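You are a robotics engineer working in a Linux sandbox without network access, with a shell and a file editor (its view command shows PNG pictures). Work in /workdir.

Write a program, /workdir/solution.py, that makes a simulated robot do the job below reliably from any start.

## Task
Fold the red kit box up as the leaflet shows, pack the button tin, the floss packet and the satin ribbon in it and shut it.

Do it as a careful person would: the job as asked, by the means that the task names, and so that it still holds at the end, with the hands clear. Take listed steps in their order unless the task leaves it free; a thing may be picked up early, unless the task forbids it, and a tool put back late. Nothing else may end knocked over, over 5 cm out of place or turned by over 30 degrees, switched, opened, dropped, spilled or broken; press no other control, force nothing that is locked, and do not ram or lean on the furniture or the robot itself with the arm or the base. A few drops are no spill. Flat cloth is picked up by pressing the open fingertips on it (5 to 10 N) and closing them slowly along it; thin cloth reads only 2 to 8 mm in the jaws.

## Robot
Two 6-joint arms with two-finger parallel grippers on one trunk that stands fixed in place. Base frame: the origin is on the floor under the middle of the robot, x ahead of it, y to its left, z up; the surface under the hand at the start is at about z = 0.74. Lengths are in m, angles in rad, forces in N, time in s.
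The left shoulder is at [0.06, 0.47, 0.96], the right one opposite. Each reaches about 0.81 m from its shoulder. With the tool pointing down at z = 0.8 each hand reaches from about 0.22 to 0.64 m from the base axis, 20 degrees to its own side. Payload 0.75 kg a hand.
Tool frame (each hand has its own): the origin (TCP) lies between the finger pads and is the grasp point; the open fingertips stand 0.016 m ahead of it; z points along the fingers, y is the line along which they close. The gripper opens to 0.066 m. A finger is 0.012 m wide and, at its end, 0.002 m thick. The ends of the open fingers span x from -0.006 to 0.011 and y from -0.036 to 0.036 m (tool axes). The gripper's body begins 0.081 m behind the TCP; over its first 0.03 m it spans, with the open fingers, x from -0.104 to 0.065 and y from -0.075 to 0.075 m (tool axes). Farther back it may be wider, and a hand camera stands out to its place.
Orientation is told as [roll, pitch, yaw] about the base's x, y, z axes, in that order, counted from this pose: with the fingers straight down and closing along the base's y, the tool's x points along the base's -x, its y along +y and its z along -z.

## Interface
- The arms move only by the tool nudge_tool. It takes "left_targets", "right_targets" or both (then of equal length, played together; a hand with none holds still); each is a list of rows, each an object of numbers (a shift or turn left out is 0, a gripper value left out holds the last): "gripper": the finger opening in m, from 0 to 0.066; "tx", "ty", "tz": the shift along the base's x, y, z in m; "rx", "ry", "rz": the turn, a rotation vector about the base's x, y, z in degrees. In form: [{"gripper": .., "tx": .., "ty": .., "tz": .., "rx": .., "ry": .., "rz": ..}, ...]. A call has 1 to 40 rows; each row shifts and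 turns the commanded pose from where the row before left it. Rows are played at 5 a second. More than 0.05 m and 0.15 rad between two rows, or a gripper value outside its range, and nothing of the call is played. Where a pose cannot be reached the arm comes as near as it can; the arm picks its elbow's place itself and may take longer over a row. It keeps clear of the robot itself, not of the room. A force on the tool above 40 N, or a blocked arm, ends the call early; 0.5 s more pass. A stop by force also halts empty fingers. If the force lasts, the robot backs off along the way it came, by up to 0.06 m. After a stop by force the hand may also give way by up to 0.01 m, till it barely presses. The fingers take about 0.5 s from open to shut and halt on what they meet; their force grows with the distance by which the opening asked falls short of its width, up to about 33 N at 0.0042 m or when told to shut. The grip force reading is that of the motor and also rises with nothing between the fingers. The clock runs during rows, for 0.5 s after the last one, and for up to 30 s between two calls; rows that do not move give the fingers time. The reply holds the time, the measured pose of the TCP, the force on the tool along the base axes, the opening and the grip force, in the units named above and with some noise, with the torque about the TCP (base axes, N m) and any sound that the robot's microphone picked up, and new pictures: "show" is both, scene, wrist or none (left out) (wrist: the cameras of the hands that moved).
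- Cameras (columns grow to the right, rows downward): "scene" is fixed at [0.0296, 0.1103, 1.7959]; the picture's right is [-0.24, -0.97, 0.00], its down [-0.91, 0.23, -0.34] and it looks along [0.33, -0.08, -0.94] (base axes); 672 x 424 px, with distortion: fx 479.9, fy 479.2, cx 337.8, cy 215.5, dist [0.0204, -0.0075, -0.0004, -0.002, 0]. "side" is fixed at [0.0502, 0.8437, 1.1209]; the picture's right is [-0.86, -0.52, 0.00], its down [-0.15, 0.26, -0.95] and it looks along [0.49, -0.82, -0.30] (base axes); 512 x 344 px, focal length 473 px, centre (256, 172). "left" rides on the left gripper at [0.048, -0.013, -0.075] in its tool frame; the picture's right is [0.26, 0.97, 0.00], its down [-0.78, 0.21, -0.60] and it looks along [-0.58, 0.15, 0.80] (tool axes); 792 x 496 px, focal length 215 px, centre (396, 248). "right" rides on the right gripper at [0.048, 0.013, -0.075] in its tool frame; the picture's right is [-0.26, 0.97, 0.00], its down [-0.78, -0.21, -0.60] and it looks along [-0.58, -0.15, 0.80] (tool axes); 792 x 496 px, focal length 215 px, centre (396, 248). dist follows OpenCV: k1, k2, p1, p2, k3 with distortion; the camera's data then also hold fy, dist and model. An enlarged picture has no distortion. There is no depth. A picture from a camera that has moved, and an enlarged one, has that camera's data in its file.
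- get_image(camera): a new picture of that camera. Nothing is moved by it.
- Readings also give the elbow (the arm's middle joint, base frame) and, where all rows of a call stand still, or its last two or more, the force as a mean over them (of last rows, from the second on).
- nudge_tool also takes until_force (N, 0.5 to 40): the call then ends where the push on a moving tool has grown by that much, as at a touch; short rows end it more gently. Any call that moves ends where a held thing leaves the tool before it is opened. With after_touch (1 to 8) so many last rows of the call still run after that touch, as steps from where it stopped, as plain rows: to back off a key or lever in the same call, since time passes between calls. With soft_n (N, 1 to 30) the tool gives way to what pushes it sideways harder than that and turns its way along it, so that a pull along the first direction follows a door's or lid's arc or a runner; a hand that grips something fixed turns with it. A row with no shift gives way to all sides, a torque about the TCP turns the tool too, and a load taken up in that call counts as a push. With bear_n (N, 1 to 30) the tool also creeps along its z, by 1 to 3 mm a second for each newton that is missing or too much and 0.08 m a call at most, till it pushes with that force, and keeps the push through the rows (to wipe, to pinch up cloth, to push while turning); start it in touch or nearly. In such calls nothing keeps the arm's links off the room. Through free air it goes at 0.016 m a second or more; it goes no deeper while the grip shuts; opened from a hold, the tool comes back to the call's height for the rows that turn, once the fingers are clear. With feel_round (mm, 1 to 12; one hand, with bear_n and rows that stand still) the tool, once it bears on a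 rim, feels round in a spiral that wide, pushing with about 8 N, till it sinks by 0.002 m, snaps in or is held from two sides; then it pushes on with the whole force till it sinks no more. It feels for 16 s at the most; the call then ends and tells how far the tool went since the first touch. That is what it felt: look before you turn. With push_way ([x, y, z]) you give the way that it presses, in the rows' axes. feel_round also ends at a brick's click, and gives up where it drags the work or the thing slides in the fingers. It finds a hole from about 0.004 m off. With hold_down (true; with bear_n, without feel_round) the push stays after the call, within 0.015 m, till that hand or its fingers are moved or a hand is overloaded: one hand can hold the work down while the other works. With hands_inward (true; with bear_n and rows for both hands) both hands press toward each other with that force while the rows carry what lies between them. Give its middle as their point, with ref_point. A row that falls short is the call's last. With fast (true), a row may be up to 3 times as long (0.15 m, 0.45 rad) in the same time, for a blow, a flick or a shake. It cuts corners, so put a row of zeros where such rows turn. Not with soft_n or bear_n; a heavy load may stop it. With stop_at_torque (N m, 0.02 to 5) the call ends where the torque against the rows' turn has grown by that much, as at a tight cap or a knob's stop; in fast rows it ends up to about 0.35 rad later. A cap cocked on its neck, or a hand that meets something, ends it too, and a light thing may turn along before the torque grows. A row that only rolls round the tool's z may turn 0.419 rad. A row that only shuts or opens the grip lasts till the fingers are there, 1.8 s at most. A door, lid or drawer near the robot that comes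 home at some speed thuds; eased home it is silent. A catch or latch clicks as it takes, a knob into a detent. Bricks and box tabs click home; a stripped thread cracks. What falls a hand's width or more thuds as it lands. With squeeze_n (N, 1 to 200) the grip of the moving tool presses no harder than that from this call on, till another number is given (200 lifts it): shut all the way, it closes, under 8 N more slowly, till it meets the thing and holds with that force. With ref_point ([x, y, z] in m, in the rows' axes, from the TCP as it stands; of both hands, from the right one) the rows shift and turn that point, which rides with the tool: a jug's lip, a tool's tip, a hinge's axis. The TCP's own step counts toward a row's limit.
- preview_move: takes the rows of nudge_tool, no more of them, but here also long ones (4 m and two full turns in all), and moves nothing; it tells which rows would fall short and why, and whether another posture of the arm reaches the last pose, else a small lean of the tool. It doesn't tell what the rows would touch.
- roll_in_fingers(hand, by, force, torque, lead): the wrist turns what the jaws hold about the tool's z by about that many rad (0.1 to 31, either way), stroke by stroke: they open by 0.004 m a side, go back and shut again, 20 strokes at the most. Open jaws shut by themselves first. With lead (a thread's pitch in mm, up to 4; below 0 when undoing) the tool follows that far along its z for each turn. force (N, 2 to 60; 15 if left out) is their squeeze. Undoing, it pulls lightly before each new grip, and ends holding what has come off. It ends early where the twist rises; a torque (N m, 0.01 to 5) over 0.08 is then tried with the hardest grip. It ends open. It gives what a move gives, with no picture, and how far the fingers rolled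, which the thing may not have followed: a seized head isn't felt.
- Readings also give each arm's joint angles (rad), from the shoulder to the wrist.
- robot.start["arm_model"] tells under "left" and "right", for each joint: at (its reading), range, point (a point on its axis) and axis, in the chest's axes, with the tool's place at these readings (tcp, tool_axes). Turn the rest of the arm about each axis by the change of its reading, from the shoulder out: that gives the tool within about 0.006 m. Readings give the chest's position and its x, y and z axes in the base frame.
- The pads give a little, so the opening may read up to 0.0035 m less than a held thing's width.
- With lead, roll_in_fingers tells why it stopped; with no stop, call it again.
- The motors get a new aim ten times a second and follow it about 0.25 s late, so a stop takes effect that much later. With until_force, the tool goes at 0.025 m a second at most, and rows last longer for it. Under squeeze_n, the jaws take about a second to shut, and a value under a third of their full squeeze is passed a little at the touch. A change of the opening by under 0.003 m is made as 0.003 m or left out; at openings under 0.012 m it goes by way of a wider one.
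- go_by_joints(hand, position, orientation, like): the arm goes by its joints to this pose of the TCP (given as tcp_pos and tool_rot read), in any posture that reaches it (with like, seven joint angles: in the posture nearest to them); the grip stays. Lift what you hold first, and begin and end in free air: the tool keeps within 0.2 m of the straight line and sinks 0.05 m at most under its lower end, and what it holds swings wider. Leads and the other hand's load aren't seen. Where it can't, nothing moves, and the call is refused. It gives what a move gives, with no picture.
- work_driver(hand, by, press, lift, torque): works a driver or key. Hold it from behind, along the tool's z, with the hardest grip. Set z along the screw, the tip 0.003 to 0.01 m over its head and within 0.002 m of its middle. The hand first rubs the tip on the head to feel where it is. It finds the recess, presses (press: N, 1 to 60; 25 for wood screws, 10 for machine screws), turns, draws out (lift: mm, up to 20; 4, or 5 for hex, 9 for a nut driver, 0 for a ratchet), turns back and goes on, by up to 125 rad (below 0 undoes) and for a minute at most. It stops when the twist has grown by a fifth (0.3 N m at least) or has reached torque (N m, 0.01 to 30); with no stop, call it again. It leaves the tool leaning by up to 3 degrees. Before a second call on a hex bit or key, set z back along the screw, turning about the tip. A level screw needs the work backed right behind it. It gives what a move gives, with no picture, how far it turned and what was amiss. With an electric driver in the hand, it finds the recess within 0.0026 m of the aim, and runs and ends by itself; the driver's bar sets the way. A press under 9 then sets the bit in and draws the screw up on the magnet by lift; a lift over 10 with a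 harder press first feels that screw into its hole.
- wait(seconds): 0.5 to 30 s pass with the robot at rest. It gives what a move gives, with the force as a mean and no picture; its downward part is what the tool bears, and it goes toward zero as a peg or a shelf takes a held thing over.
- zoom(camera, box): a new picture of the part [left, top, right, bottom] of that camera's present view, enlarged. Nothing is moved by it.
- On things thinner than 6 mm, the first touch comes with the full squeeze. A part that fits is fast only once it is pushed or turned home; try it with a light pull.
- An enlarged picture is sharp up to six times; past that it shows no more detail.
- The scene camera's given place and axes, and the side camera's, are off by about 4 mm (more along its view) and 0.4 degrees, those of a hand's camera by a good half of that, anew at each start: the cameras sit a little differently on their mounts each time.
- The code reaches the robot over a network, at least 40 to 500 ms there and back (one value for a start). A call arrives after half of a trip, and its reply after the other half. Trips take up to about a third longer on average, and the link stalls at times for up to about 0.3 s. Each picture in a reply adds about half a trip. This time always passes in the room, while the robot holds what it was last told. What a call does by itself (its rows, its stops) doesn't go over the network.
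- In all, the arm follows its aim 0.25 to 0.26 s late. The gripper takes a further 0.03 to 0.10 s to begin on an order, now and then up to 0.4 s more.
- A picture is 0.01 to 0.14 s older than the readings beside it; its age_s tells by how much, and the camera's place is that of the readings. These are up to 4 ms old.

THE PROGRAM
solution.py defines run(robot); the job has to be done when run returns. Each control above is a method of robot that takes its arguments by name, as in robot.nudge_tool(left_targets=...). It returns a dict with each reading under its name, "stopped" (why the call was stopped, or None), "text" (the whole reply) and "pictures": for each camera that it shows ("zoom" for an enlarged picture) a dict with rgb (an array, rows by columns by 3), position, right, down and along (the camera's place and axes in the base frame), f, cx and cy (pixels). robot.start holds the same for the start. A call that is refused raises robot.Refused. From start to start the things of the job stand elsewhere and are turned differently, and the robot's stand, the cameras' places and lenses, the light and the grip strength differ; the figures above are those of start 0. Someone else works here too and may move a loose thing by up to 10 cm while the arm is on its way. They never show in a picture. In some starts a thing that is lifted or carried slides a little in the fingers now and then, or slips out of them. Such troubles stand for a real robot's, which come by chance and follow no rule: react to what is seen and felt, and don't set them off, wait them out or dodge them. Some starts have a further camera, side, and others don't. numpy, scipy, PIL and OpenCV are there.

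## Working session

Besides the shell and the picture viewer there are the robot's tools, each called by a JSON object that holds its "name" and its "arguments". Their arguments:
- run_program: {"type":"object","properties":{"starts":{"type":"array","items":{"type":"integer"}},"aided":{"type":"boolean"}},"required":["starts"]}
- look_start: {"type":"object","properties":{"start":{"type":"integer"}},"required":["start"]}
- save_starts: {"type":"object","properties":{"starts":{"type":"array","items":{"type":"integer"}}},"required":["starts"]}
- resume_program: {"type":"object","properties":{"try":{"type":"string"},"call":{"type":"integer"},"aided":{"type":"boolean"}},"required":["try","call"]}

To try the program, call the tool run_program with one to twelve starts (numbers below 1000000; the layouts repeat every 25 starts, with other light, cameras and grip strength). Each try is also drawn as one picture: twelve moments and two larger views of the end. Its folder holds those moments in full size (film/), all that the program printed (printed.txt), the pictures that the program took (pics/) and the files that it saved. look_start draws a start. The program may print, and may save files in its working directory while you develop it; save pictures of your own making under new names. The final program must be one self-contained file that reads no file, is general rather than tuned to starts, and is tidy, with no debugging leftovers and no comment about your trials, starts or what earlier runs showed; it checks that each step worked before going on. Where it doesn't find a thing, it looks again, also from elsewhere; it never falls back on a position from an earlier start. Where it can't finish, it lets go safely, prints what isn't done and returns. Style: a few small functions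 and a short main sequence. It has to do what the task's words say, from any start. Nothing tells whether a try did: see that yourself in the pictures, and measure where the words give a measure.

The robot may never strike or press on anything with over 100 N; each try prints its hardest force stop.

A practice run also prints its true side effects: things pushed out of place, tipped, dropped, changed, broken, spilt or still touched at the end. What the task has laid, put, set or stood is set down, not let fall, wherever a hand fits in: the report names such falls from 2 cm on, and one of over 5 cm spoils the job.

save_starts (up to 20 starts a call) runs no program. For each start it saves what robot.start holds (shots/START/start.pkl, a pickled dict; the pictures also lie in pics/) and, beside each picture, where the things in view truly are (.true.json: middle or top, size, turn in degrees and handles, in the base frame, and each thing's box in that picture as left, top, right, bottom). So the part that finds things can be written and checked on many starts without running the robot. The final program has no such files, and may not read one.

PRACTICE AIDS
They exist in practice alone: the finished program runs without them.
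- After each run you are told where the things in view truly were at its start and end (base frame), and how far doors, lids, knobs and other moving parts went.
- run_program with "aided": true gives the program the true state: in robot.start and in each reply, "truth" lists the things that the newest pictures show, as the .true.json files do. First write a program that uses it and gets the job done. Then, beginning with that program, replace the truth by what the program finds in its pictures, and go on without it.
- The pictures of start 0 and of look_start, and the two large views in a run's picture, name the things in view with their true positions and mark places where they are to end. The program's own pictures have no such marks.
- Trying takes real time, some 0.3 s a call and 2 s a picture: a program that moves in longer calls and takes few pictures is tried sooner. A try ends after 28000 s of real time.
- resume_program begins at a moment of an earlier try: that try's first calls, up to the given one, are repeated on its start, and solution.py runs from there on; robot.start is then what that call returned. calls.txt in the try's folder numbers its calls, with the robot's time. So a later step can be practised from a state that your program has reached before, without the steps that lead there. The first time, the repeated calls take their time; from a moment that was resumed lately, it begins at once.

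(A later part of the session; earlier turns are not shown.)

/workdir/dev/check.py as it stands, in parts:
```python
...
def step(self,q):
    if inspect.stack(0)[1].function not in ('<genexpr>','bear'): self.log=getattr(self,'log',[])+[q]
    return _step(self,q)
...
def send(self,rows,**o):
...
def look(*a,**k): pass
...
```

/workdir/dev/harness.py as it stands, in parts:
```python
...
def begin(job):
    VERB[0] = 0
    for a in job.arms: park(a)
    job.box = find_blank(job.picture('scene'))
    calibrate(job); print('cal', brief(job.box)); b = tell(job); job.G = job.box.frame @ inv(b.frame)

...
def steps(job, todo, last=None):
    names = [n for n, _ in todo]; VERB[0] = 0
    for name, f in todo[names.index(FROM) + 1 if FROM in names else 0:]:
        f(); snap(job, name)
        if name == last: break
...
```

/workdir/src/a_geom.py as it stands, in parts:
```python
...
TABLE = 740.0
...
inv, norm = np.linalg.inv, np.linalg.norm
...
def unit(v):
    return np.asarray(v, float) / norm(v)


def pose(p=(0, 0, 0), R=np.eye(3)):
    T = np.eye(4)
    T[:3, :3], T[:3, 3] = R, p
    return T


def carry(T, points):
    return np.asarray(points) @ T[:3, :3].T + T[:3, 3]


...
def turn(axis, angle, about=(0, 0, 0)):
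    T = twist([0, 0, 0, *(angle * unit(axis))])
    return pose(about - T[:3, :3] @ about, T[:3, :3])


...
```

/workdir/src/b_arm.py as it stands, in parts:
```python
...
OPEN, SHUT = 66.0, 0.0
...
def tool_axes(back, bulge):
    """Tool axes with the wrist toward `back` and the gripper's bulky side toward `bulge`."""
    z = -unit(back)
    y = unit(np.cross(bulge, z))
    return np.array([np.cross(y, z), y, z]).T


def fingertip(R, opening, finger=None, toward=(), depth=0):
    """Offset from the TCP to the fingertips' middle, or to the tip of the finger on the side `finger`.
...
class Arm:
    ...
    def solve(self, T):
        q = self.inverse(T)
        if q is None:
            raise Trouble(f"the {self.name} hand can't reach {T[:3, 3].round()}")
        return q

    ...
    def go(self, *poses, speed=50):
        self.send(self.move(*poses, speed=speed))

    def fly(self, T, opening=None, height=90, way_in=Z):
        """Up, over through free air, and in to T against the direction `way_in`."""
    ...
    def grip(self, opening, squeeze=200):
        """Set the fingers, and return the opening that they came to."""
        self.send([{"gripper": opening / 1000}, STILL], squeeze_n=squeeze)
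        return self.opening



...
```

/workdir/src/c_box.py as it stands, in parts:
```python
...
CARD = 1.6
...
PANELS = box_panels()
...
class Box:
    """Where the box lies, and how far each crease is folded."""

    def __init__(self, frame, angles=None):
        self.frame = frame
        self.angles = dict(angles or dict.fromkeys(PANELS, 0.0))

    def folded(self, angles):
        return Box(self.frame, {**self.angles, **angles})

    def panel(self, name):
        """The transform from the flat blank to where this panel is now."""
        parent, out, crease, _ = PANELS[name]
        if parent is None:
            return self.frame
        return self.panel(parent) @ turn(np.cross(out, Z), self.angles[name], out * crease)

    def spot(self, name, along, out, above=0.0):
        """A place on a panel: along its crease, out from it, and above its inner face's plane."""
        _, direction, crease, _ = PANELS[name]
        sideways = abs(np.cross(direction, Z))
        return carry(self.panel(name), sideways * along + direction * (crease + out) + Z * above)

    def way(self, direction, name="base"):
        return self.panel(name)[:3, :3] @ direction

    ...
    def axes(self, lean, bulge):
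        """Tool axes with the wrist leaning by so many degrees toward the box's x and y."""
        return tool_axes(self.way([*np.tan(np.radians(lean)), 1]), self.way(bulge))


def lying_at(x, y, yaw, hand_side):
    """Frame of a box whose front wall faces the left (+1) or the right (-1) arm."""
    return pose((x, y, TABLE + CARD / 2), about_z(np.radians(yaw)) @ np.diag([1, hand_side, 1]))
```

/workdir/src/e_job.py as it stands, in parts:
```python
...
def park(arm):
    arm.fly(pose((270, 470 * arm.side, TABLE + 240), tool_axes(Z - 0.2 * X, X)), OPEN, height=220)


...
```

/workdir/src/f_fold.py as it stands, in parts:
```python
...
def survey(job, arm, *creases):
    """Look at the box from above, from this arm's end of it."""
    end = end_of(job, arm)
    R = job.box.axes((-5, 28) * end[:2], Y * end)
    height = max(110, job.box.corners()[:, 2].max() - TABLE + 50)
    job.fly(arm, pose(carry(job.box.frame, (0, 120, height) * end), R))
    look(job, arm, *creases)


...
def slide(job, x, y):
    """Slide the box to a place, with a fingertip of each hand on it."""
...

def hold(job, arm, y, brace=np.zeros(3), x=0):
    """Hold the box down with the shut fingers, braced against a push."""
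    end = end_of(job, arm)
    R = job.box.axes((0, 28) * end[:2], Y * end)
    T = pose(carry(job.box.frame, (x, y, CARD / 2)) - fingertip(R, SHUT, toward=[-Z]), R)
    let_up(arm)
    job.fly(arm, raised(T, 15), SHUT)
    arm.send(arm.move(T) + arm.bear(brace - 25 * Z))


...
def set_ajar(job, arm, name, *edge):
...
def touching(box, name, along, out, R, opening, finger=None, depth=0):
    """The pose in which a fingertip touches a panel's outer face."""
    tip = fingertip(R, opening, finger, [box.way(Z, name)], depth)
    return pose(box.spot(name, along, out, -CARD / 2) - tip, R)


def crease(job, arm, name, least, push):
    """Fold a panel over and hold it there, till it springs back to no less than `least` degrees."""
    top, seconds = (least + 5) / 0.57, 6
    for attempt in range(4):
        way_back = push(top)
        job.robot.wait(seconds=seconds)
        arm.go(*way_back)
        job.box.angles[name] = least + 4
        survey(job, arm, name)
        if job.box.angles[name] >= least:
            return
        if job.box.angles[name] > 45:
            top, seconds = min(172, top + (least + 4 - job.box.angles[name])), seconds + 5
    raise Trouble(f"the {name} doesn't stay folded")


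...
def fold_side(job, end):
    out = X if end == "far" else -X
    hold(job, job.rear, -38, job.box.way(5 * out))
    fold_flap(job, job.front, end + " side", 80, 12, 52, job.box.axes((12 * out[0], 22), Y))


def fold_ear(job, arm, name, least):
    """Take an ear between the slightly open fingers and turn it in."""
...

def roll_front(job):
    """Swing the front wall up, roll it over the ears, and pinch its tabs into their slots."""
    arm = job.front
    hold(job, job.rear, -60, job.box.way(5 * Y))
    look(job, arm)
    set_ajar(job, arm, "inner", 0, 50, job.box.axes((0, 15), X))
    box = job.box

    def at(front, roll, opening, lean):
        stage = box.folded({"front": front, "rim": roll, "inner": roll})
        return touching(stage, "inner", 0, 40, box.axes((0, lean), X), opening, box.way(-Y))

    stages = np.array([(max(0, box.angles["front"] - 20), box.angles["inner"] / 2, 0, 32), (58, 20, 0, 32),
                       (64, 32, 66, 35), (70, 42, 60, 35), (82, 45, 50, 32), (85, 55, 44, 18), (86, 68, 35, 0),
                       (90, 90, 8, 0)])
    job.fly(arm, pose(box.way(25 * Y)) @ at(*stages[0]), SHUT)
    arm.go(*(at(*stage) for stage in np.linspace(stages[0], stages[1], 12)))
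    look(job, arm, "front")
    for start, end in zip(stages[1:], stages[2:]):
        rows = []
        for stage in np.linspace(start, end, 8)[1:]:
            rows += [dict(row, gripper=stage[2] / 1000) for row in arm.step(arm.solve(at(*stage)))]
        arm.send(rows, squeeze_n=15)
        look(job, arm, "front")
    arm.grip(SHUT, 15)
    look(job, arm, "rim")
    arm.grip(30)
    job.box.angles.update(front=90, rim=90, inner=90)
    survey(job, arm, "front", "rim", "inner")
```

```bash
cd /workdir && cat src/d_vision.py dev/harness.py dev/s9.py dev/mk.py dev/post.py dev/p.sh dev/mont.py dev/check.py
```

```text
# ------------------------------------------------------------------ vision

class View:
    """A picture with its camera."""

    def __init__(self, picture):
        self.rgb = picture["rgb"]
        U, _, V = np.linalg.svd(np.array([picture["right"], picture["down"], picture["along"]]).T)
        self.camera = pose(1000 * np.array(picture["position"]), U @ V)
        self.focal = np.array([picture["f"], picture.get("fy", picture["f"])])
        self.centre = np.array([picture["cx"], picture["cy"]]) - 0.5
        self.dist = picture.get("dist", [0] * 5)
        self.log = np.log(cv2.GaussianBlur(self.rgb.astype("f"), (0, 0), 0.7) + 6)
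        self.redness = self.log @ np.float32([1, -1.5, 0.5])

    def project(self, points, camera=None):
        p = carry(inv(self.camera if camera is None else camera), points)
        x, y = np.moveaxis(p[..., :2] / np.maximum(p[..., 2:], 1), -1, 0)
        k1, k2, p1, p2, k3 = self.dist
        r = np.minimum(x * x + y * y, 2)
        s = 1 + r * (k1 + r * (k2 + r * k3))
        bent = [x * s + 2 * p1 * x * y + p2 * (r + 2 * x * x), y * s + p1 * (r + 2 * y * y) + 2 * p2 * x * y]
        return np.stack(bent, -1) * self.focal + self.centre

    def shows(self, pixels):
        return np.all((pixels > 1) & (pixels < np.array(self.rgb.shape[1::-1]) - 2), axis=-1)


def sample(image, pixels):
    return cv2.remap(image, pixels.astype("f"), None, cv2.INTER_LINEAR, borderMode=cv2.BORDER_REPLICATE)


def outline_samples(spacing=3.0):
    """Points along all panels' edges: the panel's number, the point, the outward normal."""
    found = []
    for number, (name, (_, _, _, outline)) in enumerate(PANELS.items()):
        for corners, sign in [(outline, 1)] + [(slot[::-1], -1) for slot in SLOTS if name == "base"]:
            corners = np.c_[corners, np.zeros(len(corners))]
            for a, b in zip(corners, np.roll(corners, -1, 0)):
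                count = int(norm(b - a) / spacing)
                normal = sign * np.cross(unit(b - a), Z)
                found += [(number, a + (b - a) * (k + 0.5) / count, normal) for k in range(count)]
    return [np.array(column) for column in zip(*found)]


def blank_map():
    """The flat blank at two pixels a millimetre: each panel's number, and -1 beside it."""
    chart = np.full((1600, 1600), -1, np.int16)
    shapes = [(panel[3], number) for number, panel in enumerate(PANELS.values())] + [(s, -1) for s in SLOTS]
    for corners, number in shapes:
        cv2.fillPoly(chart, [np.int32(np.round(2 * np.array(corners) + 800))], number)
    return chart


EDGE_PANEL, EDGE_POINT, EDGE_NORMAL = outline_samples()
BLANK = blank_map()


def first_hit(frames, eye, points):
    """The panel that each ray from the eye through a point meets first (-1: none), and how far off."""
    panel, depth = np.full(len(points), -1), np.full(len(points), np.inf)
    for number, frame in enumerate(inv(frames)):
        start, ray = carry(frame, eye), (points - eye) @ frame[:3, :3].T
        t = -start[2] / (ray[:, 2] + 1e-9)
        column, row = np.clip(2 * (start + t[:, None] * ray)[:, :2] + 800.5, 0, 1599).astype(int).T
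        hit = (BLANK[row, column] == number) & (t > 0) & (t < depth)
        panel[hit], depth[hit] = number, t[hit]
    return panel, depth


def panel_frames(box):
    return np.array([box.panel(name) for name in PANELS])


def placed(frames, points, which=slice(None)):
    T = frames[EDGE_PANEL[which]]
    return np.einsum("nij,nj->ni", T[:, :3, :3], points) + T[:, :3, 3]


def visible_edges(view, camera, box):
    """The edge samples that should show: indices, flat points, pixels, normals, card behind them."""
    frames, eye = panel_frames(box), camera[:3, 3]
    middle, faces = placed(frames, EDGE_POINT), frames[EDGE_PANEL, :3, 2]
    facing = np.sum(faces * (eye - middle), axis=1) / norm(eye - middle, axis=1)
    flat = EDGE_POINT + np.sign(facing)[:, None] * Z * CARD / 2
    pixels = view.project(placed(frames, flat), camera)
    along = view.project(placed(frames, flat + np.cross(Z, EDGE_NORMAL)), camera) - pixels
    outward = view.project(placed(frames, flat + EDGE_NORMAL), camera) - pixels
    normals = along[:, ::-1] * [1, -1] / (norm(along, axis=1)[:, None] + 1e-9)
    normals *= np.sign(np.sum(normals * outward, axis=1))[:, None]
    hidden = first_hit(frames, eye, placed(frames, EDGE_POINT - EDGE_NORMAL))[1] < 0.995
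    behind = first_hit(frames, eye, placed(frames, EDGE_POINT + 3 * EDGE_NORMAL))[0]
    alike = (behind >= 0) & (abs(np.sum(faces * frames[behind, :3, 2], axis=1)) > 0.9)
    ahead = carry(inv(camera), middle)[:, 2] > 20
    which = np.flatnonzero(ahead & view.shows(pixels) & ~hidden & ~alike & (abs(facing) > 0.08))
    return which, flat[which], pixels[which], normals[which], behind[which] >= 0


def edge_offsets(view, pixels, normals, on_card, reach):
    """How far along each normal the picture has the card's edge; NaN where it has none."""
    steps = np.arange(-reach - 2, reach + 2.1, 0.5)
    line = pixels[:, None] + steps[None, :, None] * normals[:, None]
    red, light, inside = sample(view.redness, line), sample(view.log[..., 0], line), view.shows(line)
    card = inside & (red > 0.45)
    lit = inside & (light > np.log(70))
    border = card[:, :-8] & lit[:, :-8] & lit[:, 8:] & (red[:, :-8] - red[:, 8:] > 0.3)
    fold = card[:, :-8] & card[:, 8:] & (abs(light[:, :-8] - light[:, 8:]) > 0.08)
    slope = np.where(on_card[:, None], fold * abs(light[:, 3:-5] - light[:, 5:-3]),
                     border * (red[:, 3:-5] - red[:, 5:-3]))
    steps, index = steps[4:-4], np.arange(len(pixels))
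    best = np.argmax(slope * np.exp(-0.5 * (steps / reach) ** 2), axis=1)
    around = np.arange(-2, 3)
    weight = np.maximum(slope[index[:, None], np.clip(best[:, None] + around, 0, len(steps) - 1)], 0) ** 2
    offsets = steps[best] + 0.5 * weight @ around / (weight.sum(axis=1) + 1e-9)
    return np.where(slope[index, best] > 0.03, offsets, np.nan)


def fit_edges(view, model, sigma, reaches=(40, 28, 18, 12, 8, 5, 3, 3)):
    """Fit model(x) -> (camera, box) to the picture. Returns x, its spread, and the samples that match."""
    sigma = np.array(sigma, float)
    x, spread, matched = 0 * sigma, sigma, np.array([], int)
    for reach in reaches:
        which, flat, pixels, normals, on_card = visible_edges(view, *model(x))
        if len(which) < 10:
            break
        offsets = edge_offsets(view, pixels, normals, on_card, reach)
        ok = ~np.isnan(offsets)
        slopes = []
        for nudge in 0.01 * np.eye(len(x)):
            camera, box = model(x + nudge)
            moved = view.project(placed(panel_frames(box), flat[ok], which[ok]), camera) - pixels[ok]
            slopes.append(np.sum(moved * normals[ok], axis=1) / 0.01)
        J, step, scale = np.array(slopes).T, 0 * x, max(0.8, reach / 5)
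        for _ in range(8):
            error = offsets[ok] - J @ step
            weight = np.where(on_card[ok], 0.1, 0.25) / (scale ** 2 + error ** 2)
            covariance = inv(J.T @ (weight[:, None] * J) + np.diag(sigma ** -2))
            step = covariance @ (J.T @ (weight * offsets[ok]) - x / sigma ** 2)
        x, spread, matched = x + step, np.sqrt(np.diag(covariance)), which[ok][abs(error) < 1.5]
    return x, spread, matched


def camera_from_blank(view, box):
    """The camera's pose as the flat blank shows it, or None if too little of it is seen."""
    pivot = view.camera @ pose(90 * Z)

    def model(x):
        return pivot @ twist(x) @ pose(-90 * Z), box

    x, spread, matched = fit_edges(view, model, [15, 15, 15, 4, 4, 4])
    return model(x)[0] if len(matched) > 100 and spread[:3].max() < 1.5 else None


# The table as seen from above: rows run along x and columns along y.
MAP_STEP = 2.5
MAP_X, MAP_Y = np.arange(0, 900, MAP_STEP), np.arange(-750, 750, MAP_STEP)
MAP = np.stack(np.meshgrid(MAP_X, MAP_Y, indexing="ij"), -1)


def from_above(view, height=0.0):
    """The picture's log colours laid on a level plane; zero where it shows nothing."""
    points = np.dstack([MAP, np.full(MAP.shape[:2], TABLE + height)])
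    pixels = view.project(points)
    seen = view.shows(pixels) & (carry(inv(view.camera), points)[..., 2] > 20)
    return sample(view.log, pixels) * seen[..., None]


def find_blank(view):
    """The flat blank in a picture of the whole table, or None."""
    colours = from_above(view, CARD)
    red = colours @ [1, -1.5, 0.5] > 0.55
    votes = np.where(red, 1.0, -1.0 * (colours[..., 0] > np.log(80))).astype("f")
    shape = cv2.resize((BLANK >= 0).astype("f"), (320, 320), interpolation=cv2.INTER_AREA)
    votes = cv2.copyMakeBorder(votes, 160, 160, 160, 160, cv2.BORDER_CONSTANT)
    trials = []
    for side in (1, -1):
        for yaw in np.arange(-90, 90, 2.0):
            template = cv2.warpAffine(shape.T[:, ::side], cv2.getRotationMatrix2D((159.5, 159.5), yaw, 1), (320, 320))
            _, score, _, (column, row) = cv2.minMaxLoc(cv2.matchTemplate(votes, template, cv2.TM_CCORR))
            trials.append((score / shape.sum(), row * MAP_STEP, MAP_Y[0] + column * MAP_STEP, yaw, side))
    score, *place = max(trials)
    return Box(lying_at(*place)) if score > 0.4 else None


# ======================= DEV HARNESS =======================
import pickle, traceback, base64, inspect
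np.set_printoptions(precision=1, suppress=True, linewidth=220)
def short_name(n, side):
    n = n[12:]; r, l = ('near', 'far') if side > 0 else ('far', 'near')
    n = n.replace('right', r).replace('left', l).replace('lid wing', 'wing')
    return {'front wall': 'front', 'wall top': 'rim', 'inner wall': 'inner', 'back wall': 'back', 'lid flap': 'flap'}.get(n, n)
class Proxy:
    def __init__(s, robot): s.r = robot; s.start = robot.start; s.Refused = robot.Refused; s.n = 0; s.truth = robot.start.get('truth'); s.last = robot.start; s.snaps = {}; s.looks = []; s.calls = []
    def __getattr__(s, name):
        def f(**kw):
            r = getattr(s.r, name)(**kw); s.n += 1
            if r.get('pictures'): s.truth = r.get('truth')
            if 'clock' in r: s.last = r
            s.calls.append((s.n, name, kw, {k: v for k, v in r.items() if k != 'pictures'}))
            t = r['text']; k = t.lower().find('sound')
            if k >= 0 or r['stopped']: print(f'  #{s.n} !!', r['stopped'], t[k:k+100].split('\n')[0] if k >= 0 else '')
            return r
        return f
def true_box(job):
    side = job.side; T = job.robot.truth or []; ang = dict(job.box.angles); piv = {}; c = None
    for t in T:
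        if t['name'] == 'red kit box': c = t
        elif 'now' in t and t['name'].startswith('red kit box'):
            n = short_name(t['name'], side)
            if n in PANELS: ang[n] = t['now']; piv[n] = 1000 * np.array(t['pivot'])
            else: print('   other', t)
    G = getattr(job, 'G', np.eye(4)); b0 = Box(inv(G) @ job.box.frame, ang)
    def f(x):
        b = shifted(b0, x); e = [x * 1e-3]
        if c: e.append(b.frame[:2, 3] - 1000 * np.array(c['centre'][:2]))
        for n, p in piv.items():
            e.append(np.cross(p - b.spot(n, 0, 0), b.way(np.cross(PANELS[n][1], Z), n)) * (1 if PANELS[n][0] == 'base' or abs(ang[PANELS[n][0]]) < 2 else 0.3))
        return np.concatenate(e)
    return Box(G @ shifted(b0, least_squares(f, np.zeros(3)).x).frame, ang), c, set(piv)
def brief(b): return f"({b.frame[0,3]:.1f},{b.frame[1,3]:.1f},{np.degrees(np.arctan2(b.frame[1,0],b.frame[0,0])):.1f}) " + ' '.join(f"{''.join(w[0] for w in n.split()) if ' ' in n else n}={a:.0f}" for n, a in b.angles.items() if abs(a) > 1.5)
def tell(job, camera='scene'):
    job.picture(camera); b, c, _ = true_box(job); print(f'  #{job.robot.n} TRUE', brief(b), c and c['tilt'] or ''); return b
def scene_zoom(job):
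    v = View(job.robot.start['pictures']['scene']) if not hasattr(job, 'scene') else job.scene
    job.robot.get_image(camera='scene')
def truth_look(job, arm, *creases):
    belief = (job.box.frame, dict(job.box.angles))
    v = job.view(arm); b, c, seen = true_box(job); job.box = b; z = scene_zoom(job); b, c, seen2 = true_box(job); seen |= seen2
    job.robot.looks.append(dict(n=job.robot.n, arm=arm.name, camera=v.camera, creases=creases, belief=belief, true=(b.frame, b.angles), seen=seen))
    print(f'  #{job.robot.n} TRUE', brief(b), c and c['tilt'] or ''); job.box = b
_play = play; VERB = [1]
def play(plans, **o):
    try: _play(plans, **o)
    finally:
      for self in plans:
        r = self.robot.last; e = self.tool[:3, 3] - self.goal[:3, 3]
        st = [s.function for s in inspect.stack(0)[1:6] if s.function not in ('send', 'go')]
        if VERB[0]: print(f"#{self.robot.n} t={r['clock']:.0f} {self.name[0]} {st[0]}<{st[1]} err{e} rot{rotation_between(self.goal, self.tool)} F{np.array(r[self.name+'_wrist_force'])} w={self.opening:.1f}")
def snap(job, name):
    st = {k: v for k, v in job.__dict__.items() if k not in ('robot', 'arms', 'box')}
    job.robot.snaps[name] = (job.robot.n, pickle.dumps((st, [{k: v for k, v in a.__dict__.items() if k != 'robot'} for a in job.arms], job.box.frame, job.box.angles)))
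    print(f'== {name} #{job.robot.n} t={job.robot.last["clock"]:.0f}')
def restore(job, n, blob):
    st, arms, frame, angles = pickle.loads(base64.b64decode(blob)); job.__dict__.update(st); job.box = Box(frame, angles); job.robot.n = n
    for a, d in zip(job.arms, arms): a.__dict__.update(d)
def begin(job):
    VERB[0] = 0
    for a in job.arms: park(a)
    job.box = find_blank(job.picture('scene'))
    calibrate(job); print('cal', brief(job.box)); b = tell(job); job.G = job.box.frame @ inv(b.frame)

def tip_in_box(job, arm, finger=None):
    T = arm.tool; return carry(inv(job.box.frame), T[:3, 3] + fingertip(T[:3, :3], arm.opening, finger, [-Z])) + [0, 0, CARD / 2]
def force(job, arm): return inv(job.box.frame)[:3, :3] @ job.robot.last[arm.name + '_wrist_force']
def zoom_at(job, arm, p, size=70):
    v = job.view(arm); u = v.project(p)
    job.robot.zoom(camera=arm.name, box=[int(max(0, u[0]-size)), int(max(0, u[1]-size*.63)), int(min(791, u[0]+size)), int(min(495, u[1]+size*.63))])
def steps(job, todo, last=None):
    names = [n for n, _ in todo]; VERB[0] = 0
    for name, f in todo[names.index(FROM) + 1 if FROM in names else 0:]:
        f(); snap(job, name)
        if name == last: break
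def run(robot):
    robot = Proxy(robot); job = Job(robot)
    try:
        if RESUME: restore(job, *min(RESUME, key=lambda r: norm(np.subtract(r[0], robot.start['left_joint angles'] + robot.start['right_joint angles'])))[1:])
        if RESUME: snap(job, 'resumed')
        script(job)
    except Exception: print(traceback.format_exc())
    pickle.dump((robot.snaps, robot.looks, robot.calls), open('dev.pkl', 'wb'))
    print('\n' * 3000)
look = truth_look
def script(job):
    steps(job, [('cal', lambda: begin(job)), ('slide1', lambda: slide(job, 447, 0)), ('near', lambda: fold_side(job, 'near')), ('slide2', lambda: slide(job, 375, 45)),
        ('far', lambda: fold_side(job, 'far')),
        ('ears', lambda: (hold(job, job.rear, -110), fold_ear(job, job.front, 'far front ear', 68), fold_ear(job, job.front, 'near front ear', 68))),
        ('roll', lambda: roll_front(job))])
"""mk.py script.py [snapname try...]: build solution.py for a dev run"""
import sys,glob,pickle,base64
s=''.join(open(f).read() for f in sorted(glob.glob('/workdir/src/[a-y]_*.py')))+open('/workdir/dev/harness.py').read()
res=[]
for t in sys.argv[3:]:
    d=glob.glob(f'/workdir/runs/{t}*')[0]; snaps,_,calls=pickle.load(open(d+'/dev.pkl','rb')); n,blob=snaps[sys.argv[2]]
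    q=[r['left_joint angles']+r['right_joint angles'] for k,_,_,r in calls if k<=n and 'left_joint angles' in r][-1]
    res.append((q,n,base64.b64encode(blob).decode())); print('resume',d.split('/')[-1],'call',n)
s+=f'RESUME = {res!r}\nFROM = {(sys.argv+[None])[2]!r}\n'+open(sys.argv[1]).read()
compile(s,'solution.py','exec'); open('/workdir/solution.py','w').write(s)
"""post.py run from to: tip positions in the box frame for each call"""
import sys,glob,pickle
for f in sorted(glob.glob('/workdir/src/[a-y]_*.py')): exec(compile(open(f).read(),f,'exec'))
np.set_printoptions(precision=1, suppress=True, linewidth=200)
class R: start=pickle.load(open('/workdir/shots/0/start.pkl','rb'))
def load(run):
    d=glob.glob(f'/workdir/runs/{run}*')[0]; snaps,looks,calls=pickle.load(open(d+'/dev.pkl','rb'))
    job=Job(R)
    if snaps: blob=list(snaps.values())[0][1]
    else:
        import re,base64
        blob=base64.b64decode(re.search(r"RESUME = \(\d+, '(.*?)'\)",open(d+'/solution.py').read()).group(1))
    st,arms,frame,angles=pickle.loads(blob); job.__dict__.update(st); job.box=Box(frame,angles)
    for a,s in zip(job.arms,arms): a.__dict__.update(s)
    return d,job,snaps,looks,calls
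if __name__=='__main__':
  d,job,snaps,looks,calls=load(sys.argv[1])
  for n,name,kw,r in calls:
    for l in looks:
        if l['n']<=n: job.box=Box(*l['true'])
    if name!='nudge_tool' or not int(sys.argv[2])<=n<=int(sys.argv[3]): continue
    for a in job.arms:
        if a.name+'_targets' in kw:
            a.take_readings(r); T=a.tool; I=inv(job.box.frame)
            tips=[carry(I,T[:3,3]+fingertip(T[:3,:3],a.opening,s*T[:3,1],[-Z]))+[0,0,CARD/2] for s in (1,-1)]
            print(n,a.name[0],len(kw[a.name+'_targets']),'tips',*(tips if a.opening>3 else tips[:1]),'F',I[:3,:3]@r[a.name+'_wrist_force'],f'w={a.opening:.1f}',r['stopped'] or '')
#!/bin/bash
# p.sh NNN [width]: printed output of a run
for d in /workdir/runs/$1_*; do echo "== $(basename $d)"; grep -v '^ *$' $d/printed.txt | grep -v '^    \|^  File\|was stopped\|were stopped' | sed 's/(the readings are.*//' | cut -c1-${2:-230}; done
import sys, numpy as np
from PIL import Image, ImageDraw
# usage: mont.py out cols scale files...
out, cols, sc = sys.argv[1], int(sys.argv[2]), float(sys.argv[3]); fs = sys.argv[4:]
ims = [Image.open(f).convert('RGB') for f in fs]
ims = [i.resize((int(i.width*sc), int(i.height*sc)), Image.LANCZOS) for i in ims]
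w, h = max(i.width for i in ims), max(i.height for i in ims)
M = Image.new('RGB', (w*cols, h*((len(ims)+cols-1)//cols)))
for k, (i, f) in enumerate(zip(ims, fs)):
    ImageDraw.Draw(i).text((3, 3), f.split('/')[-1], fill=(255, 255, 0))
    M.paste(i, (w*(k % cols), h*(k//cols)))
M.save(out)
"""offline kinematic + clearance check: python3 check.py side script"""
import sys,glob,pickle,inspect
from scipy.spatial import cKDTree
for f in sorted(glob.glob('/workdir/src/[a-y]_*.py')): exec(compile(open(f).read(),f,'exec'))
np.set_printoptions(precision=2, suppress=True, linewidth=200)
def boxpts(x,y,z,st=7):
    g=[np.linspace(a,b,2+int(abs(b-a)/st)) for a,b in (x,y,z)]; P=np.stack(np.meshgrid(*g),-1).reshape(-1,3)
    m=np.zeros(len(P),bool)
    for k,(a,b) in enumerate((x,y,z)): m|=(P[:,k]==a)|(P[:,k]==b)
    return P[m]
def finger(w,s):
    P=[]
    for d in np.r_[0:30:3,30:92:6]:
        k=min(d,65); P.append(boxpts((-3.5-.404*k,7.5+.25*k),(w/2-.35+.105*min(d,50),w/2+1.15+.445*min(d,58)),(16-d,16-d),5)*[1,s,1])
    return np.concatenate(P)
def body(side): return np.concatenate([boxpts((-18,18),(-75,75),(-100,-75)),boxpts((36,62),(-13*side-12,-13*side+12),(-88,-62)),boxpts((-115,-60),(-25,25),(-140,-85)),boxpts((-60,-18),(-20,20),(-110,-90)),boxpts((-25,25),(-40,40),(-225,-100),10)])
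BODY={s:body(s) for s in (1,-1)}; FING={}
def cloud(arm,q,w):
    T=arm.forward(q); w=round(w)
    if w not in FING: FING[w]=np.r_[finger(w,1),finger(w,-1)]
    wr=T[:3,3]-T[:3,2]*200; F=about_z(q[0])@about_y(q[1]+q[2])
    fore=boxpts((-25,25),(-35,35),(-300,0),14)@F.T+wr
    return carry(T,FING[w]),np.r_[carry(T,BODY[arm.side]),fore]
def panelpts(box):
    r,c=np.nonzero(BLANK[::8,::8]>=0); n=BLANK[::8,::8][r,c]; P=np.c_[c*4-400,r*4-400,0*r]; F=panel_frames(box)[n]
    return np.einsum('nij,nj->ni',F[:,:3,:3],P)+F[:,:3,3],n
NAMES=list(PANELS); CLOCK=[0]
_rows=Arm.rows
_step=Arm.step
def rows(self,path,speeds,seconds=0):
    self.log=getattr(self,'log',[])+list(path[::3])+[path[-1]]; return _rows(self,path,speeds,seconds)
def step(self,q):
    if inspect.stack(0)[1].function not in ('<genexpr>','bear'): self.log=getattr(self,'log',[])+[q]
    return _step(self,q)
Arm.step=step
def play(plans,**o):
    for a,r in plans.items(): send(a,r)
def send(self,rows,**o):
    CLOCK[0]+=len(rows)*.2+.9; self.joints=self.planned
    w0=self.opening
    for r in rows:
        if 'gripper' in r: self.opening=max(1000*r['gripper'],HELD[0] if len(rows)==2 else 0)
    log=getattr(self,'log',[]); self.log=[]
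    if not log or QUIET[0]: return
    other=[a for a in JOB.arms if a is not self][0]; tree=cKDTree(np.concatenate(cloud(other,other.planned,other.opening)))
    bp,bn=panelpts(JOB.box); up=bp[:,2]>TABLE+5; bp,bn=np.r_[bp[up],[[0,0,0]]],np.r_[bn[up],0]; bt=cKDTree(bp)
    m=dict(table=999,hand=999,leaf=999,slab=999); hitb=(999,''); hitf=(999,'')
    for k,q in enumerate(log):
        f,b=cloud(self,q,self.opening if k>len(log)/4 else w0); a=np.r_[f,b]
        m['table']=min(m['table'],b[:,2].min()-TABLE); m['hand']=min(m['hand'],tree.query(a[::2],distance_upper_bound=120)[0].min())
        l=a[(a[:,2]<TABLE+270)&(a[:,1]>-200)&(a[:,1]<450)]
        if len(l): m['leaf']=min(m['leaf'],(605+0.36*(l[:,2]-TABLE)-l[:,0]).min())
        m['slab']=min(m['slab'],np.hypot(np.maximum(a[:,0]-175,0),np.maximum(a[:,2]-835,0)).min())
        d,i=bt.query(b,distance_upper_bound=60); j=d.argmin()
        if d[j]<hitb[0]: hitb=(d[j],NAMES[bn[i[j]]])
        d,i=bt.query(f,distance_upper_bound=60); j=d.argmin()
        if d[j]<hitf[0]: hitf=(d[j],NAMES[bn[i[j]]])
    Q=np.array(log); st=[s.function for s in inspect.stack()[1:5] if s.function not in ('<module>','main','play')]
    print(f"{'<'.join(st)[:38]:38s} {'F' if self is JOB.front else 'L'} n{len(rows):2d} q2<{Q[:,1].max():.2f} q4 {abs(Q[:,3]).max():.1f} q5 {Q[:,4].min():.2f}..{Q[:,4].max():.2f} q6 {abs(Q[:,5]).max():.1f} |",' '.join(f'{k} {v:.0f}' for k,v in m.items() if v<60),'|',*(f'{t} {h[1]} {h[0]:.0f}' for t,h in (('body',hitb),('fing',hitf)) if h[0]<25))
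Arm.rows=rows; Arm.send=send; QUIET=[False]; HELD=[1.0]
class R:
    start=pickle.load(open('/workdir/shots/0/start.pkl','rb'))
    def wait(seconds): CLOCK[0]+=seconds
JOB=job=Job(R); SIDE=int(sys.argv[1]); job.box=Box(lying_at(440,40*SIDE,0,SIDE))
def look(*a,**k): pass
exec(open(sys.argv[2]).read()); print('clock',round(CLOCK[0]))
```

View /workdir/start0/pics/000_scene.png

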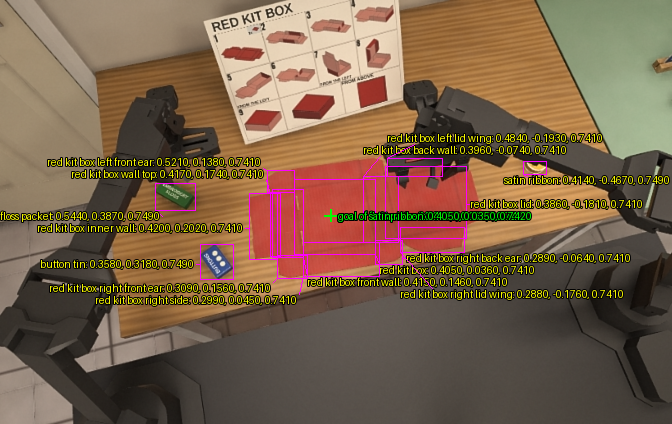

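```bash
cd /workdir && dev/p.sh 029; python3 dev/post.py 029 100 200; ls runs/029_start6 runs/029_start6/pics; ls pics shots | head -50
```

```text
== 029_start6
== resumed #105 t=268
  #110 TRUE (381.0,-49.7,0.8) fs=81 ffe=74 ns=83 nfe=73 
  #116 TRUE (381.0,-51.2,1.0) fs=81 ffe=74 ns=83 nfe=73 
  #122 TRUE (381.0,-51.2,1.0) rim=5 inner=8 fs=81 ffe=74 ns=83 nfe=73 
  #126 TRUE (381.0,-51.4,1.0) front=61 rim=14 inner=17 fs=76 ffe=81 ns=76 nfe=81 
  #129 TRUE (381.0,-51.4,1.0) front=83 rim=12 inner=15 fs=76 ffe=88 ns=76 nfe=88 
  #132 TRUE (381.0,-51.4,1.1) front=93 rim=18 inner=21 fs=76 ffe=103 ns=76 nfe=103 
  #135 TRUE (381.0,-51.5,1.0) front=106 rim=23 inner=23 fs=72 ffe=134 ns=72 nfe=134 
  #138 TRUE (381.0,-51.5,1.1) front=110 rim=24 inner=37 fs=77 ffe=154 ns=77 nfe=154 
  #141 TRUE (381.0,-51.5,1.1) front=111 rim=20 inner=44 fs=78 ffe=156 ns=78 nfe=156 
  #142 !! stopped in row 6 (right hand): the force on the tool passed its limit at 44 N 
Traceback (most recent call last):
<run_path>.Trouble: stopped in row 6 (right hand): the force on the tool passed its limit at 44 N 
106 l 7 tips [   2.2 -112.    19.8] F [ 4.7  3.5 -5.4] w=0.0 
107 l 9 tips [ -2.9 -60.2  15.3] F [-2.7 -3.1  3. ] w=0.0 
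108 l 7 tips [ -3.4 -59.9   1.1] F [-2.2 -7.8 28.1] w=0.0 
111 r 20 tips [  0.8 135.9  27.3] [  0.2 200.5  10.2] F [ 0.1 -1.1  3.5] w=66.0 
112 r 17 tips [  1.  128.4  17.6] [ -0.2 193.    0.5] F [-5.4 17.  13.9] w=66.0 
113 r 5 tips [  1.5 128.2  17.5] [  0.9 192.8   0.5] F [-4.3 14.5  9.2] w=66.0 
114 r 19 tips [ -1.5 135.5  31. ] [ -1.5 200.1  14. ] F [ 1.3 -2.   2.8] w=66.0 
117 r 8 tips [  0.7 133.3  27.5] [  0.1 197.9  10.4] F [ 0.8 -1.1  2.9] w=66.0 
118 r 17 tips [  1.  130.4  17.7] [ -0.5 194.9   0.7] F [-6.3 14.3 12.1] w=66.0 
119 r 5 tips [ -0.5 127.2  17.5] [ -1.  191.8   0.5] F [-6.4 14.1  8.2] w=66.0 
120 r 19 tips [ -2.  135.7  29.1] [ -2.1 200.1  11.7] F [ 1.7 -2.1  2.9] w=66.0 
123 r 13 tips [ -2.7 206.4   3.1] F [-4.2  1.8  3.3] w=0.0 
124 r 17 tips [  2.  110.7  91.3] F [-4.4  4.2 -0.6] w=0.0 
127 r 7 tips [ 1.6 83.4 84.7] [  2.  138.2  46.6] F [ 0.9 -0.1  3.4] w=66.0 
130 r 7 tips [ 2.1 65.2 75.4] [  2.  114.8  40.3] F [-5.1  4.7  4.5] w=60.0 
133 r 7 tips [ 2.  48.3 65.7] [ 2.1 91.5 38.4] F [-6.1  4.7  3.2] w=50.3 
136 r 7 tips [ 2.2 41.8 57.3] [ 2.4 84.6 42.5] F [-8.   8.3 12.7] w=44.5 
139 r 7 tips [ 3.  41.  56.1] [ 3.3 77.8 54.6] F [-12.1  12.3  27. ] w=36.0 
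142 r 7 tips [ 2.8 36.6 57.2] [ 3.2 62.8 55.3] F [ 1.9 -1.1  2.4] w=25.5 stopped in row 6 (right hand): the force on the tool passed its limit at 44 N (the readings are from after the stop); the commanded pose is now the measured one
runs/029_start6:
calls.txt
dev.pkl
film
film.png
pics
printed.txt
solution.py

runs/029_start6/pics:
139_scene.json
139_scene.png
143_right.json
143_right.png
144_scene.json
144_scene.png
150_right.json
150_right.png
151_scene.json
151_scene.png
156_right.json
156_right.png
157_scene.json
157_scene.png
160_right.json
160_right.png
161_scene.json
161_scene.png
163_right.json
163_right.png
164_scene.json
164_scene.png
166_right.json
166_right.png
167_scene.json
167_scene.png
169_right.json
169_right.png
170_scene.json
170_scene.png
172_right.json
172_right.png
173_scene.json
173_scene.png
175_right.json
175_right.png
176_scene.json
176_scene.png
pics:

shots:
0
1
10
11
2
3
4
5
6
7
8
9
```

```bash
cd /workdir && python3 - <<'EOF'
import re
p='src/c_box.py'; s=open(p).read()
s=s.replace('''        return self.panel(parent) @ turn(np.cross(out, Z), self.angles[name], out * crease)''','''        angle = self.angles["inner"] / 2 if name in ("rim", "inner") else self.angles[name]
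        return self.panel(parent) @ turn(np.cross(out, Z), angle, out * crease)''')
s=s.replace('''    """Where the box lies, and how far each crease is folded."""''','''    """Where the box lies, and how far each crease is folded; the rim's two creases count as one, "inner"."""''')
open(p,'w').write(s)
p='src/f_fold.py'; s=open(p).read()
s=s.replace('''def hold(job, arm, y, brace=np.zeros(3), x=0):''','''def hold(job, arm, y, brace=np.zeros(3), x=0, lean=28):''').replace("R = job.box.axes((0, 28) * end[:2], Y * end)\n    T = pose(carry(job.box.frame, (x, y","R = job.box.axes((0, lean) * end[:2], Y * end)\n    T = pose(carry(job.box.frame, (x, y")
s=s[:s.index('def roll_front')]+'''def crease_hem(job):
    """Bend the inner wall back over the front wall while the other hand holds that down."""
    arm, R = job.front, job.box.axes((0, 38), X)

    def at(angle, out=32):
        return touching(job.box.folded({"inner": angle}), "inner", 20, out, R, SHUT)

    def push(top):
        hold(job, job.rear, 93, job.box.way(5 * Y), lean=33)
        set_ajar(job, arm, "inner", 0, 50, job.box.axes((0, 15), X))
        first = max(job.box.angles["inner"] - 30, 3)
        job.fly(arm, at(first, 62), SHUT)
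        arm.go(*map(at, np.linspace(first, top, 16), np.linspace(42, 32, 16)))
        return map(at, np.linspace(top, 55, 10))

    look(job, arm)
    crease(job, arm, "inner", 75, push, lambda: hold(job, job.rear, -40, job.box.way(5 * Y)))


def straddling(box, roll):
    """Pose and opening with one fingertip on the upright front wall and the other on the inner wall."""
    box = box.folded({"front": 88, "inner": roll})
    inner = box.spot("inner", 0, np.interp(roll, (110, 150), (42, 32)), -CARD / 2)
    outer = box.spot("front", 0, min(42, inner[2] - TABLE), -CARD / 2)
    R = tool_axes(Z - unit(outer - inner)[2] * unit(outer - inner), box.way(X))
    return pose((outer + inner) / 2 - fingertip(R, SHUT), R), min(OPEN, norm(outer - inner))


def roll_front(job):
    """Swing the front wall up, roll it over the ears, and pinch its tabs into their slots."""
    arm, R = job.front, job.box.axes((0, 35), X)

    def at(angle, out=42):
        return touching(job.box.folded({"front": angle}), "front", 0, out, R, OPEN, job.box.way(Y))

    set_ajar(job, arm, "front", 0, 55, job.box.axes((0, 15), X))
    first = max(job.box.angles["front"] - 30, 3)
    job.fly(arm, at(first, 68), OPEN)
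    arm.go(*map(at, np.linspace(first, 88, 12)))
    look(job, arm, "inner")
    for part in np.array_split(np.linspace(job.box.angles["inner"] - 12, 172, 24), 4):
        rows = []
        for roll in part:
            T, opening = straddling(job.box, roll)
            rows += [dict(row, gripper=opening / 1000) for row in arm.step(arm.solve(T))]
        arm.send(rows, squeeze_n=15)
        look(job, arm, "inner")
    arm.grip(SHUT, 15)
    look(job, arm, "inner")
    arm.grip(30)
    job.box.angles.update(front=90, inner=180)
    survey(job, arm, "front", "inner")
'''
s=s.replace("def crease(job, arm, name, least, push):","def crease(job, arm, name, least, push, then=lambda: None):").replace('''        job.box.angles[name] = least + 4
        survey''','''        job.box.angles[name] = least + 4
        then()
        survey''')
open(p,'w').write(s)
p='dev/harness.py'; s=open(p).read()
s=s.replace('''    G = getattr(job, 'G', np.eye(4))''','''    if 'inner' in piv:
        job.split = ang['rim'] if 'rim' in piv else getattr(job, 'split', ang['inner']); ang['inner'] += job.split
    piv.pop('inner', 0); piv.pop('rim', 0)
    G = getattr(job, 'G', np.eye(4))''')
open(p,'w').write(s)
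EOF
cat > /tmp/w/s1.py <<'EOF'
job.box=Box(lying_at(380,45*SIDE,0,SIDE),{**dict.fromkeys(PANELS,0.),'far side':82,'near side':83,'far front ear':74,'near front ear':74})
QUIET[0]=True
for a in job.arms: park(a)
QUIET[0]=False
slide(job,380,-25)
crease_hem(job)
roll_front(job)
EOF
python3 dev/check.py 1 /tmp/w/s1.py
```

```text
fly<fly<slide                          F n17 q2<0.61 q4 0.3 q5 0.50..1.16 q6 1.4 |  |
fly<fly<slide                          L n15 q2<0.52 q4 0.5 q5 0.44..1.16 q6 1.2 |  |
slide                                  F n19 q2<0.79 q4 0.4 q5 0.47..0.59 q6 1.5 |  | body near front ear 10 fing near front ear 20
slide                                  L n19 q2<0.56 q4 0.7 q5 0.38..0.43 q6 1.1 |  |
slide                                  F n 9 q2<0.78 q4 0.2 q5 0.61..0.74 q6 1.6 |  |
slide                                  L n 9 q2<0.45 q4 0.7 q5 0.39..0.55 q6 0.9 |  |
fly<fly<survey<slide                   F n11 q2<0.65 q4 0.6 q5 0.59..0.77 q6 1.9 |  |
fly<fly<hold<push                      L n15 q2<0.90 q4 0.6 q5 0.56..0.74 q6 2.2 | table 41 hand 8 | fing near front ear 20
hold<push<crease<crease_hem            L n 7 q2<0.93 q4 0.6 q5 0.60..0.62 q6 2.1 | table 26 hand 6 | body near side 22 fing near front ear 18
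fly<fly<lift_edge<set_ajar             F n20 q2<0.56 q4 0.6 q5 0.59..0.78 q6 1.9 | hand 6 |
lift_edge<set_ajar<push<crease         F n17 q2<0.60 q4 0.4 q5 0.61..0.63 q6 0.5 | hand 14 |
lift_edge<set_ajar<push<crease         F n19 q2<0.60 q4 0.3 q5 0.62..0.71 q6 0.5 | hand 4 |
fly<fly<push<crease                    F n15 q2<0.62 q4 1.3 q5 0.63..0.79 q6 0.7 | table 28 hand 26 | fing inner 14
go<push<crease<crease_hem              F n14 q2<0.64 q4 1.3 q5 0.59..0.62 q6 0.6 | table 27 hand 22 | fing inner 2
go<crease<crease_hem                   F n 8 q2<0.64 q4 1.2 q5 0.59..0.62 q6 0.4 | table 52 hand 22 | fing far front ear 15
let_up<hold<<lambda><crease            L n 8 q2<0.92 q4 0.6 q5 0.61..0.63 q6 2.1 | table 31 | fing near front ear 18
fly<fly<hold<<lambda>                  L n11 q2<0.88 q4 0.7 q5 0.55..0.74 q6 2.2 | table 51 hand 57 | fing near front ear 23
hold<<lambda><crease<crease_hem        L n 7 q2<0.69 q4 0.8 q5 0.52..0.54 q6 1.7 | table 38 |
fly<fly<survey<crease                  F n20 q2<0.57 q4 1.1 q5 0.59..0.68 q6 1.9 | table 59 | fing inner 11
fly<fly<lift_edge<set_ajar             F n20 q2<0.65 q4 0.6 q5 0.59..0.84 q6 1.9 |  | fing inner 0
lift_edge<set_ajar<roll_front          F n17 q2<0.69 q4 0.3 q5 0.68..0.69 q6 0.6 |  | fing inner 1
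lift_edge<set_ajar<roll_front          F n19 q2<0.68 q4 0.3 q5 0.69..0.78 q6 0.7 |  | fing inner 0
fly<fly<roll_front                     F n14 q2<0.63 q4 1.1 q5 0.54..0.88 q6 0.6 | table 54 | fing inner 11
go<roll_front                          F n11 q2<0.63 q4 1.1 q5 0.53..0.58 q6 0.3 | table 53 hand 59 | body inner 22 fing inner 0
roll_front                             F n 6 q2<0.66 q4 1.0 q5 0.57..0.76 q6 0.6 |  | fing inner 2
roll_front                             F n 6 q2<0.84 q4 0.2 q5 0.83..1.18 q6 0.9 | hand 25 | fing inner 20
roll_front                             F n 6 q2<0.85 q4 0.0 q5 1.15..1.17 q6 0.9 | hand 24 | fing far front ear 17
roll_front                             F n 6 q2<0.86 q4 0.0 q5 1.15..1.17 q6 0.9 | hand 24 | fing far front ear 15
fly<fly<survey<roll_front              F n21 q2<0.85 q4 0.6 q5 0.59..1.30 q6 1.9 | hand 26 | fing front 11
clock 122
```

```bash
cd /workdir && python3 - <<'EOF'
p='src/f_fold.py'; s=open(p).read()
s=s.replace('''set_ajar(job, arm, "inner", 0, 50, job.box.axes((0, 15), X))''','''set_ajar(job, arm, "inner", 0, 50, job.box.axes((0, 22), X))''')
s=s.replace('''set_ajar(job, arm, "front", 0, 55,''','''set_ajar(job, arm, "front", 0, 57,''').replace("hold(job, job.rear, -40, job","hold(job, job.rear, -60, job")
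s=s.replace("carry(job.box.frame, (0, 120, height) * end)","carry(job.box.frame, (0, 140, height) * end)")
open(p,'w').write(s)
EOF
python3 dev/check.py 1 /tmp/w/s1.py | cut -c1-150 | sed -n '7,16p'
cat > dev/s9.py <<'EOF'
look = truth_look
def script(job):
    steps(job, [('cal', lambda: begin(job)), ('slide1', lambda: slide(job, 447, 0)), ('near', lambda: fold_side(job, 'near')), ('slide2', lambda: slide(job, 375, 45)),
        ('far', lambda: fold_side(job, 'far')),
        ('ears', lambda: (hold(job, job.rear, -110), fold_ear(job, job.front, 'far front ear', 68), fold_ear(job, job.front, 'near front ear', 68))),
        ('slide3', lambda: slide(job, 385, -25)), ('hem', lambda: crease_hem(job)),
        ('roll', lambda: roll_front(job))])
EOF
python3 dev/mk.py dev/s9.py ears 027_start6
```

```text
fly<fly<survey<slide                   F n11 q2<0.65 q4 0.6 q5 0.58..0.77 q6 1.8 |  |
fly<fly<hold<push                      L n15 q2<0.90 q4 0.6 q5 0.56..0.74 q6 2.2 | table 41 hand 22 | fing near front ear 20
hold<push<crease<crease_hem            L n 7 q2<0.93 q4 0.6 q5 0.60..0.62 q6 2.1 | table 26 hand 25 | body near side 22 fing near front ear 18
fly<fly<lift_edge<set_ajar             F n20 q2<0.53 q4 0.6 q5 0.57..0.70 q6 1.8 | hand 21 |
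lift_edge<set_ajar<push<crease         F n17 q2<0.57 q4 0.6 q5 0.55..0.56 q6 0.2 | hand 28 |
lift_edge<set_ajar<push<crease         F n19 q2<0.57 q4 0.6 q5 0.56..0.63 q6 0.3 | hand 13 |
fly<fly<push<crease                    F n13 q2<0.62 q4 1.3 q5 0.59..0.73 q6 0.7 | table 28 hand 36 | fing inner 14
go<push<crease<crease_hem              F n14 q2<0.64 q4 1.3 q5 0.59..0.62 q6 0.6 | table 27 hand 22 | fing inner 2
go<crease<crease_hem                   F n 8 q2<0.64 q4 1.2 q5 0.59..0.62 q6 0.4 | table 52 hand 22 | fing far front ear 15
let_up<hold<<lambda><crease            L n 8 q2<0.92 q4 0.6 q5 0.61..0.63 q6 2.1 | table 31 | fing near front ear 18
resume 027_start6 call 105
```

{"name": "resume_program", "arguments": {"try": "027_start6", "call": 105, "aided": true}}

```text
start 6: the program ran to its end; ended at 455 s after 82 calls; force stops 0; side effects: kit box is still touched; picture: runs/030_start6/film.png
truly, at the start (base frame, m): red kit box middle [0.443, -0.066, 0.741], turned 5.0 degrees; button tin middle [0.654, 0.322, 0.749], turned 73.0 degrees; red kit box inside top [0.443, -0.065, 0.742], turned 5.0 degrees; floss packet middle [0.349, 0.343, 0.749], turned 29.0 degrees; satin ribbon middle [0.47, -0.402, 0.749], turned 156.0 degrees; red kit box lid middle [0.424, 0.151, 0.741], turned to 0.0 degrees (shut 90.0, open 0.0); red kit box left front ear middle [0.346, -0.186, 0.741], turned to -0.0 degrees (shut 90.0, open 0.0); red kit box left lid wing middle [0.326, 0.146, 0.741], turned to 0.0 degrees (shut 90.0, open 0.0); red kit box front wall middle [0.452, -0.177, 0.741], turned to -0.0 degrees (shut 90.0, open 0.0); red kit box lid flap middle [0.415, 0.253, 0.741], turned to 0.0 degrees (shut 90.0, open 0.0); red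 kit box wall top middle [0.454, -0.205, 0.741], turned to -0.0 degrees (shut 90.0, open 0.0); red kit box inner wall middle [0.457, -0.233, 0.741], turned to -0.0 degrees (shut 90.0, open 0.0); red kit box left side middle [0.336, -0.075, 0.741], turned to -0.0 degrees (shut 90.0, open 0.0); red kit box back wall middle [0.433, 0.044, 0.741], turned to -0.0 degrees (shut 90.0, open 0.0); red kit box right lid wing middle [0.522, 0.163, 0.741], turned to 0.0 degrees (shut 90.0, open 0.0); red kit box left back ear middle [0.327, 0.034, 0.741], turned to 0.0 degrees (shut 90.0, open 0.0)
truly, at the end (base frame, m): red kit box middle [0.389, 0.026, 0.741], turned 2.0 degrees; button tin middle [0.654, 0.322, 0.749], turned 73.0 degrees; red kit box inside top [0.389, 0.027, 0.742], turned 2.0 degrees; floss packet middle [0.344, 0.39, 0.749], turned 2.0 degrees; satin ribbon middle [0.47, -0.402, 0.749], turned 156.0 degrees; red kit box front wall middle [0.393, -0.085, 0.741], turned to -0.0 degrees (shut 90.0, open 0.0); red kit box wall top middle [0.395, -0.113, 0.741], turned to 0.1 degrees (shut 90.0, open 0.0); red kit box back wall middle [0.385, 0.136, 0.741], turned to 0.0 degrees (shut 90.0, open 0.0); red kit box inner wall middle [0.396, -0.139, 0.75], turned to 21.0 degrees (shut 90.0, open 0.0); red kit box left front ear middle [0.337, -0.067, 0.77], turned to 72.6 degrees (shut 90.0, open 0.0); red kit box right front ear middle [0.45, -0.063, 0.771], turned to 73.1 degrees (shut 90.0, open 0.0); red kit box left back ear middle [0.301, 0.133, 0.767], turned to -0.6 degrees (shut 90.0, open 0.0); red kit box right back ear middle [0.471, 0.139, 0.766], turned to -0.7 degrees (shut 90.0, open 0.0); red kit box left side middle [0.305, 0.023, 0.767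], turned to 83.2 degrees (shut 90.0, open 0.0); red kit box right side middle [0.474, 0.029, 0.767], turned to 80.9 degrees (shut 90.0, open 0.0); red kit box lid middle [0.381, 0.243, 0.741], turned to -0.0 degrees (shut 90.0, open 0.0)
truly, parts that move: red kit box lid turns from 90 (shut) to 0 (open) degrees: 0 at the start, 0 to 0.2 on the way, -0 at the end; red kit box left front ear turns from 90 (shut) to 0 (open) degrees: -0 at the start, -0 to 72.6 on the way, 72.6 at the end; red kit box left lid wing turns from 90 (shut) to 0 (open) degrees: 0 at the start, 0 to 0.1 on the way, 0.1 at the end; red kit box front wall turns from 90 (shut) to 0 (open) degrees: -0 at the start, -0 to 0.1 on the way, -0 at the end; red kit box lid flap turns from 90 (shut) to 0 (open) degrees: 0 at the start, 0 to 0.2 on the way, 0.2 at the end; red kit box wall top turns from 90 (shut) to 0 (open) degrees: -0 at the start, -1.8 to 11.8 on the way, 0.1 at the end; red kit box inner wall turns from 90 (shut) to 0 (open) degrees: -0 at the start, -0.1 to 127.2 on the way, 21 at the end; red kit box left side turns from 90 (shut) to 0 (open) degrees: -0 at the start, -0 to 83.3 on the way, 83.2 at the end
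```

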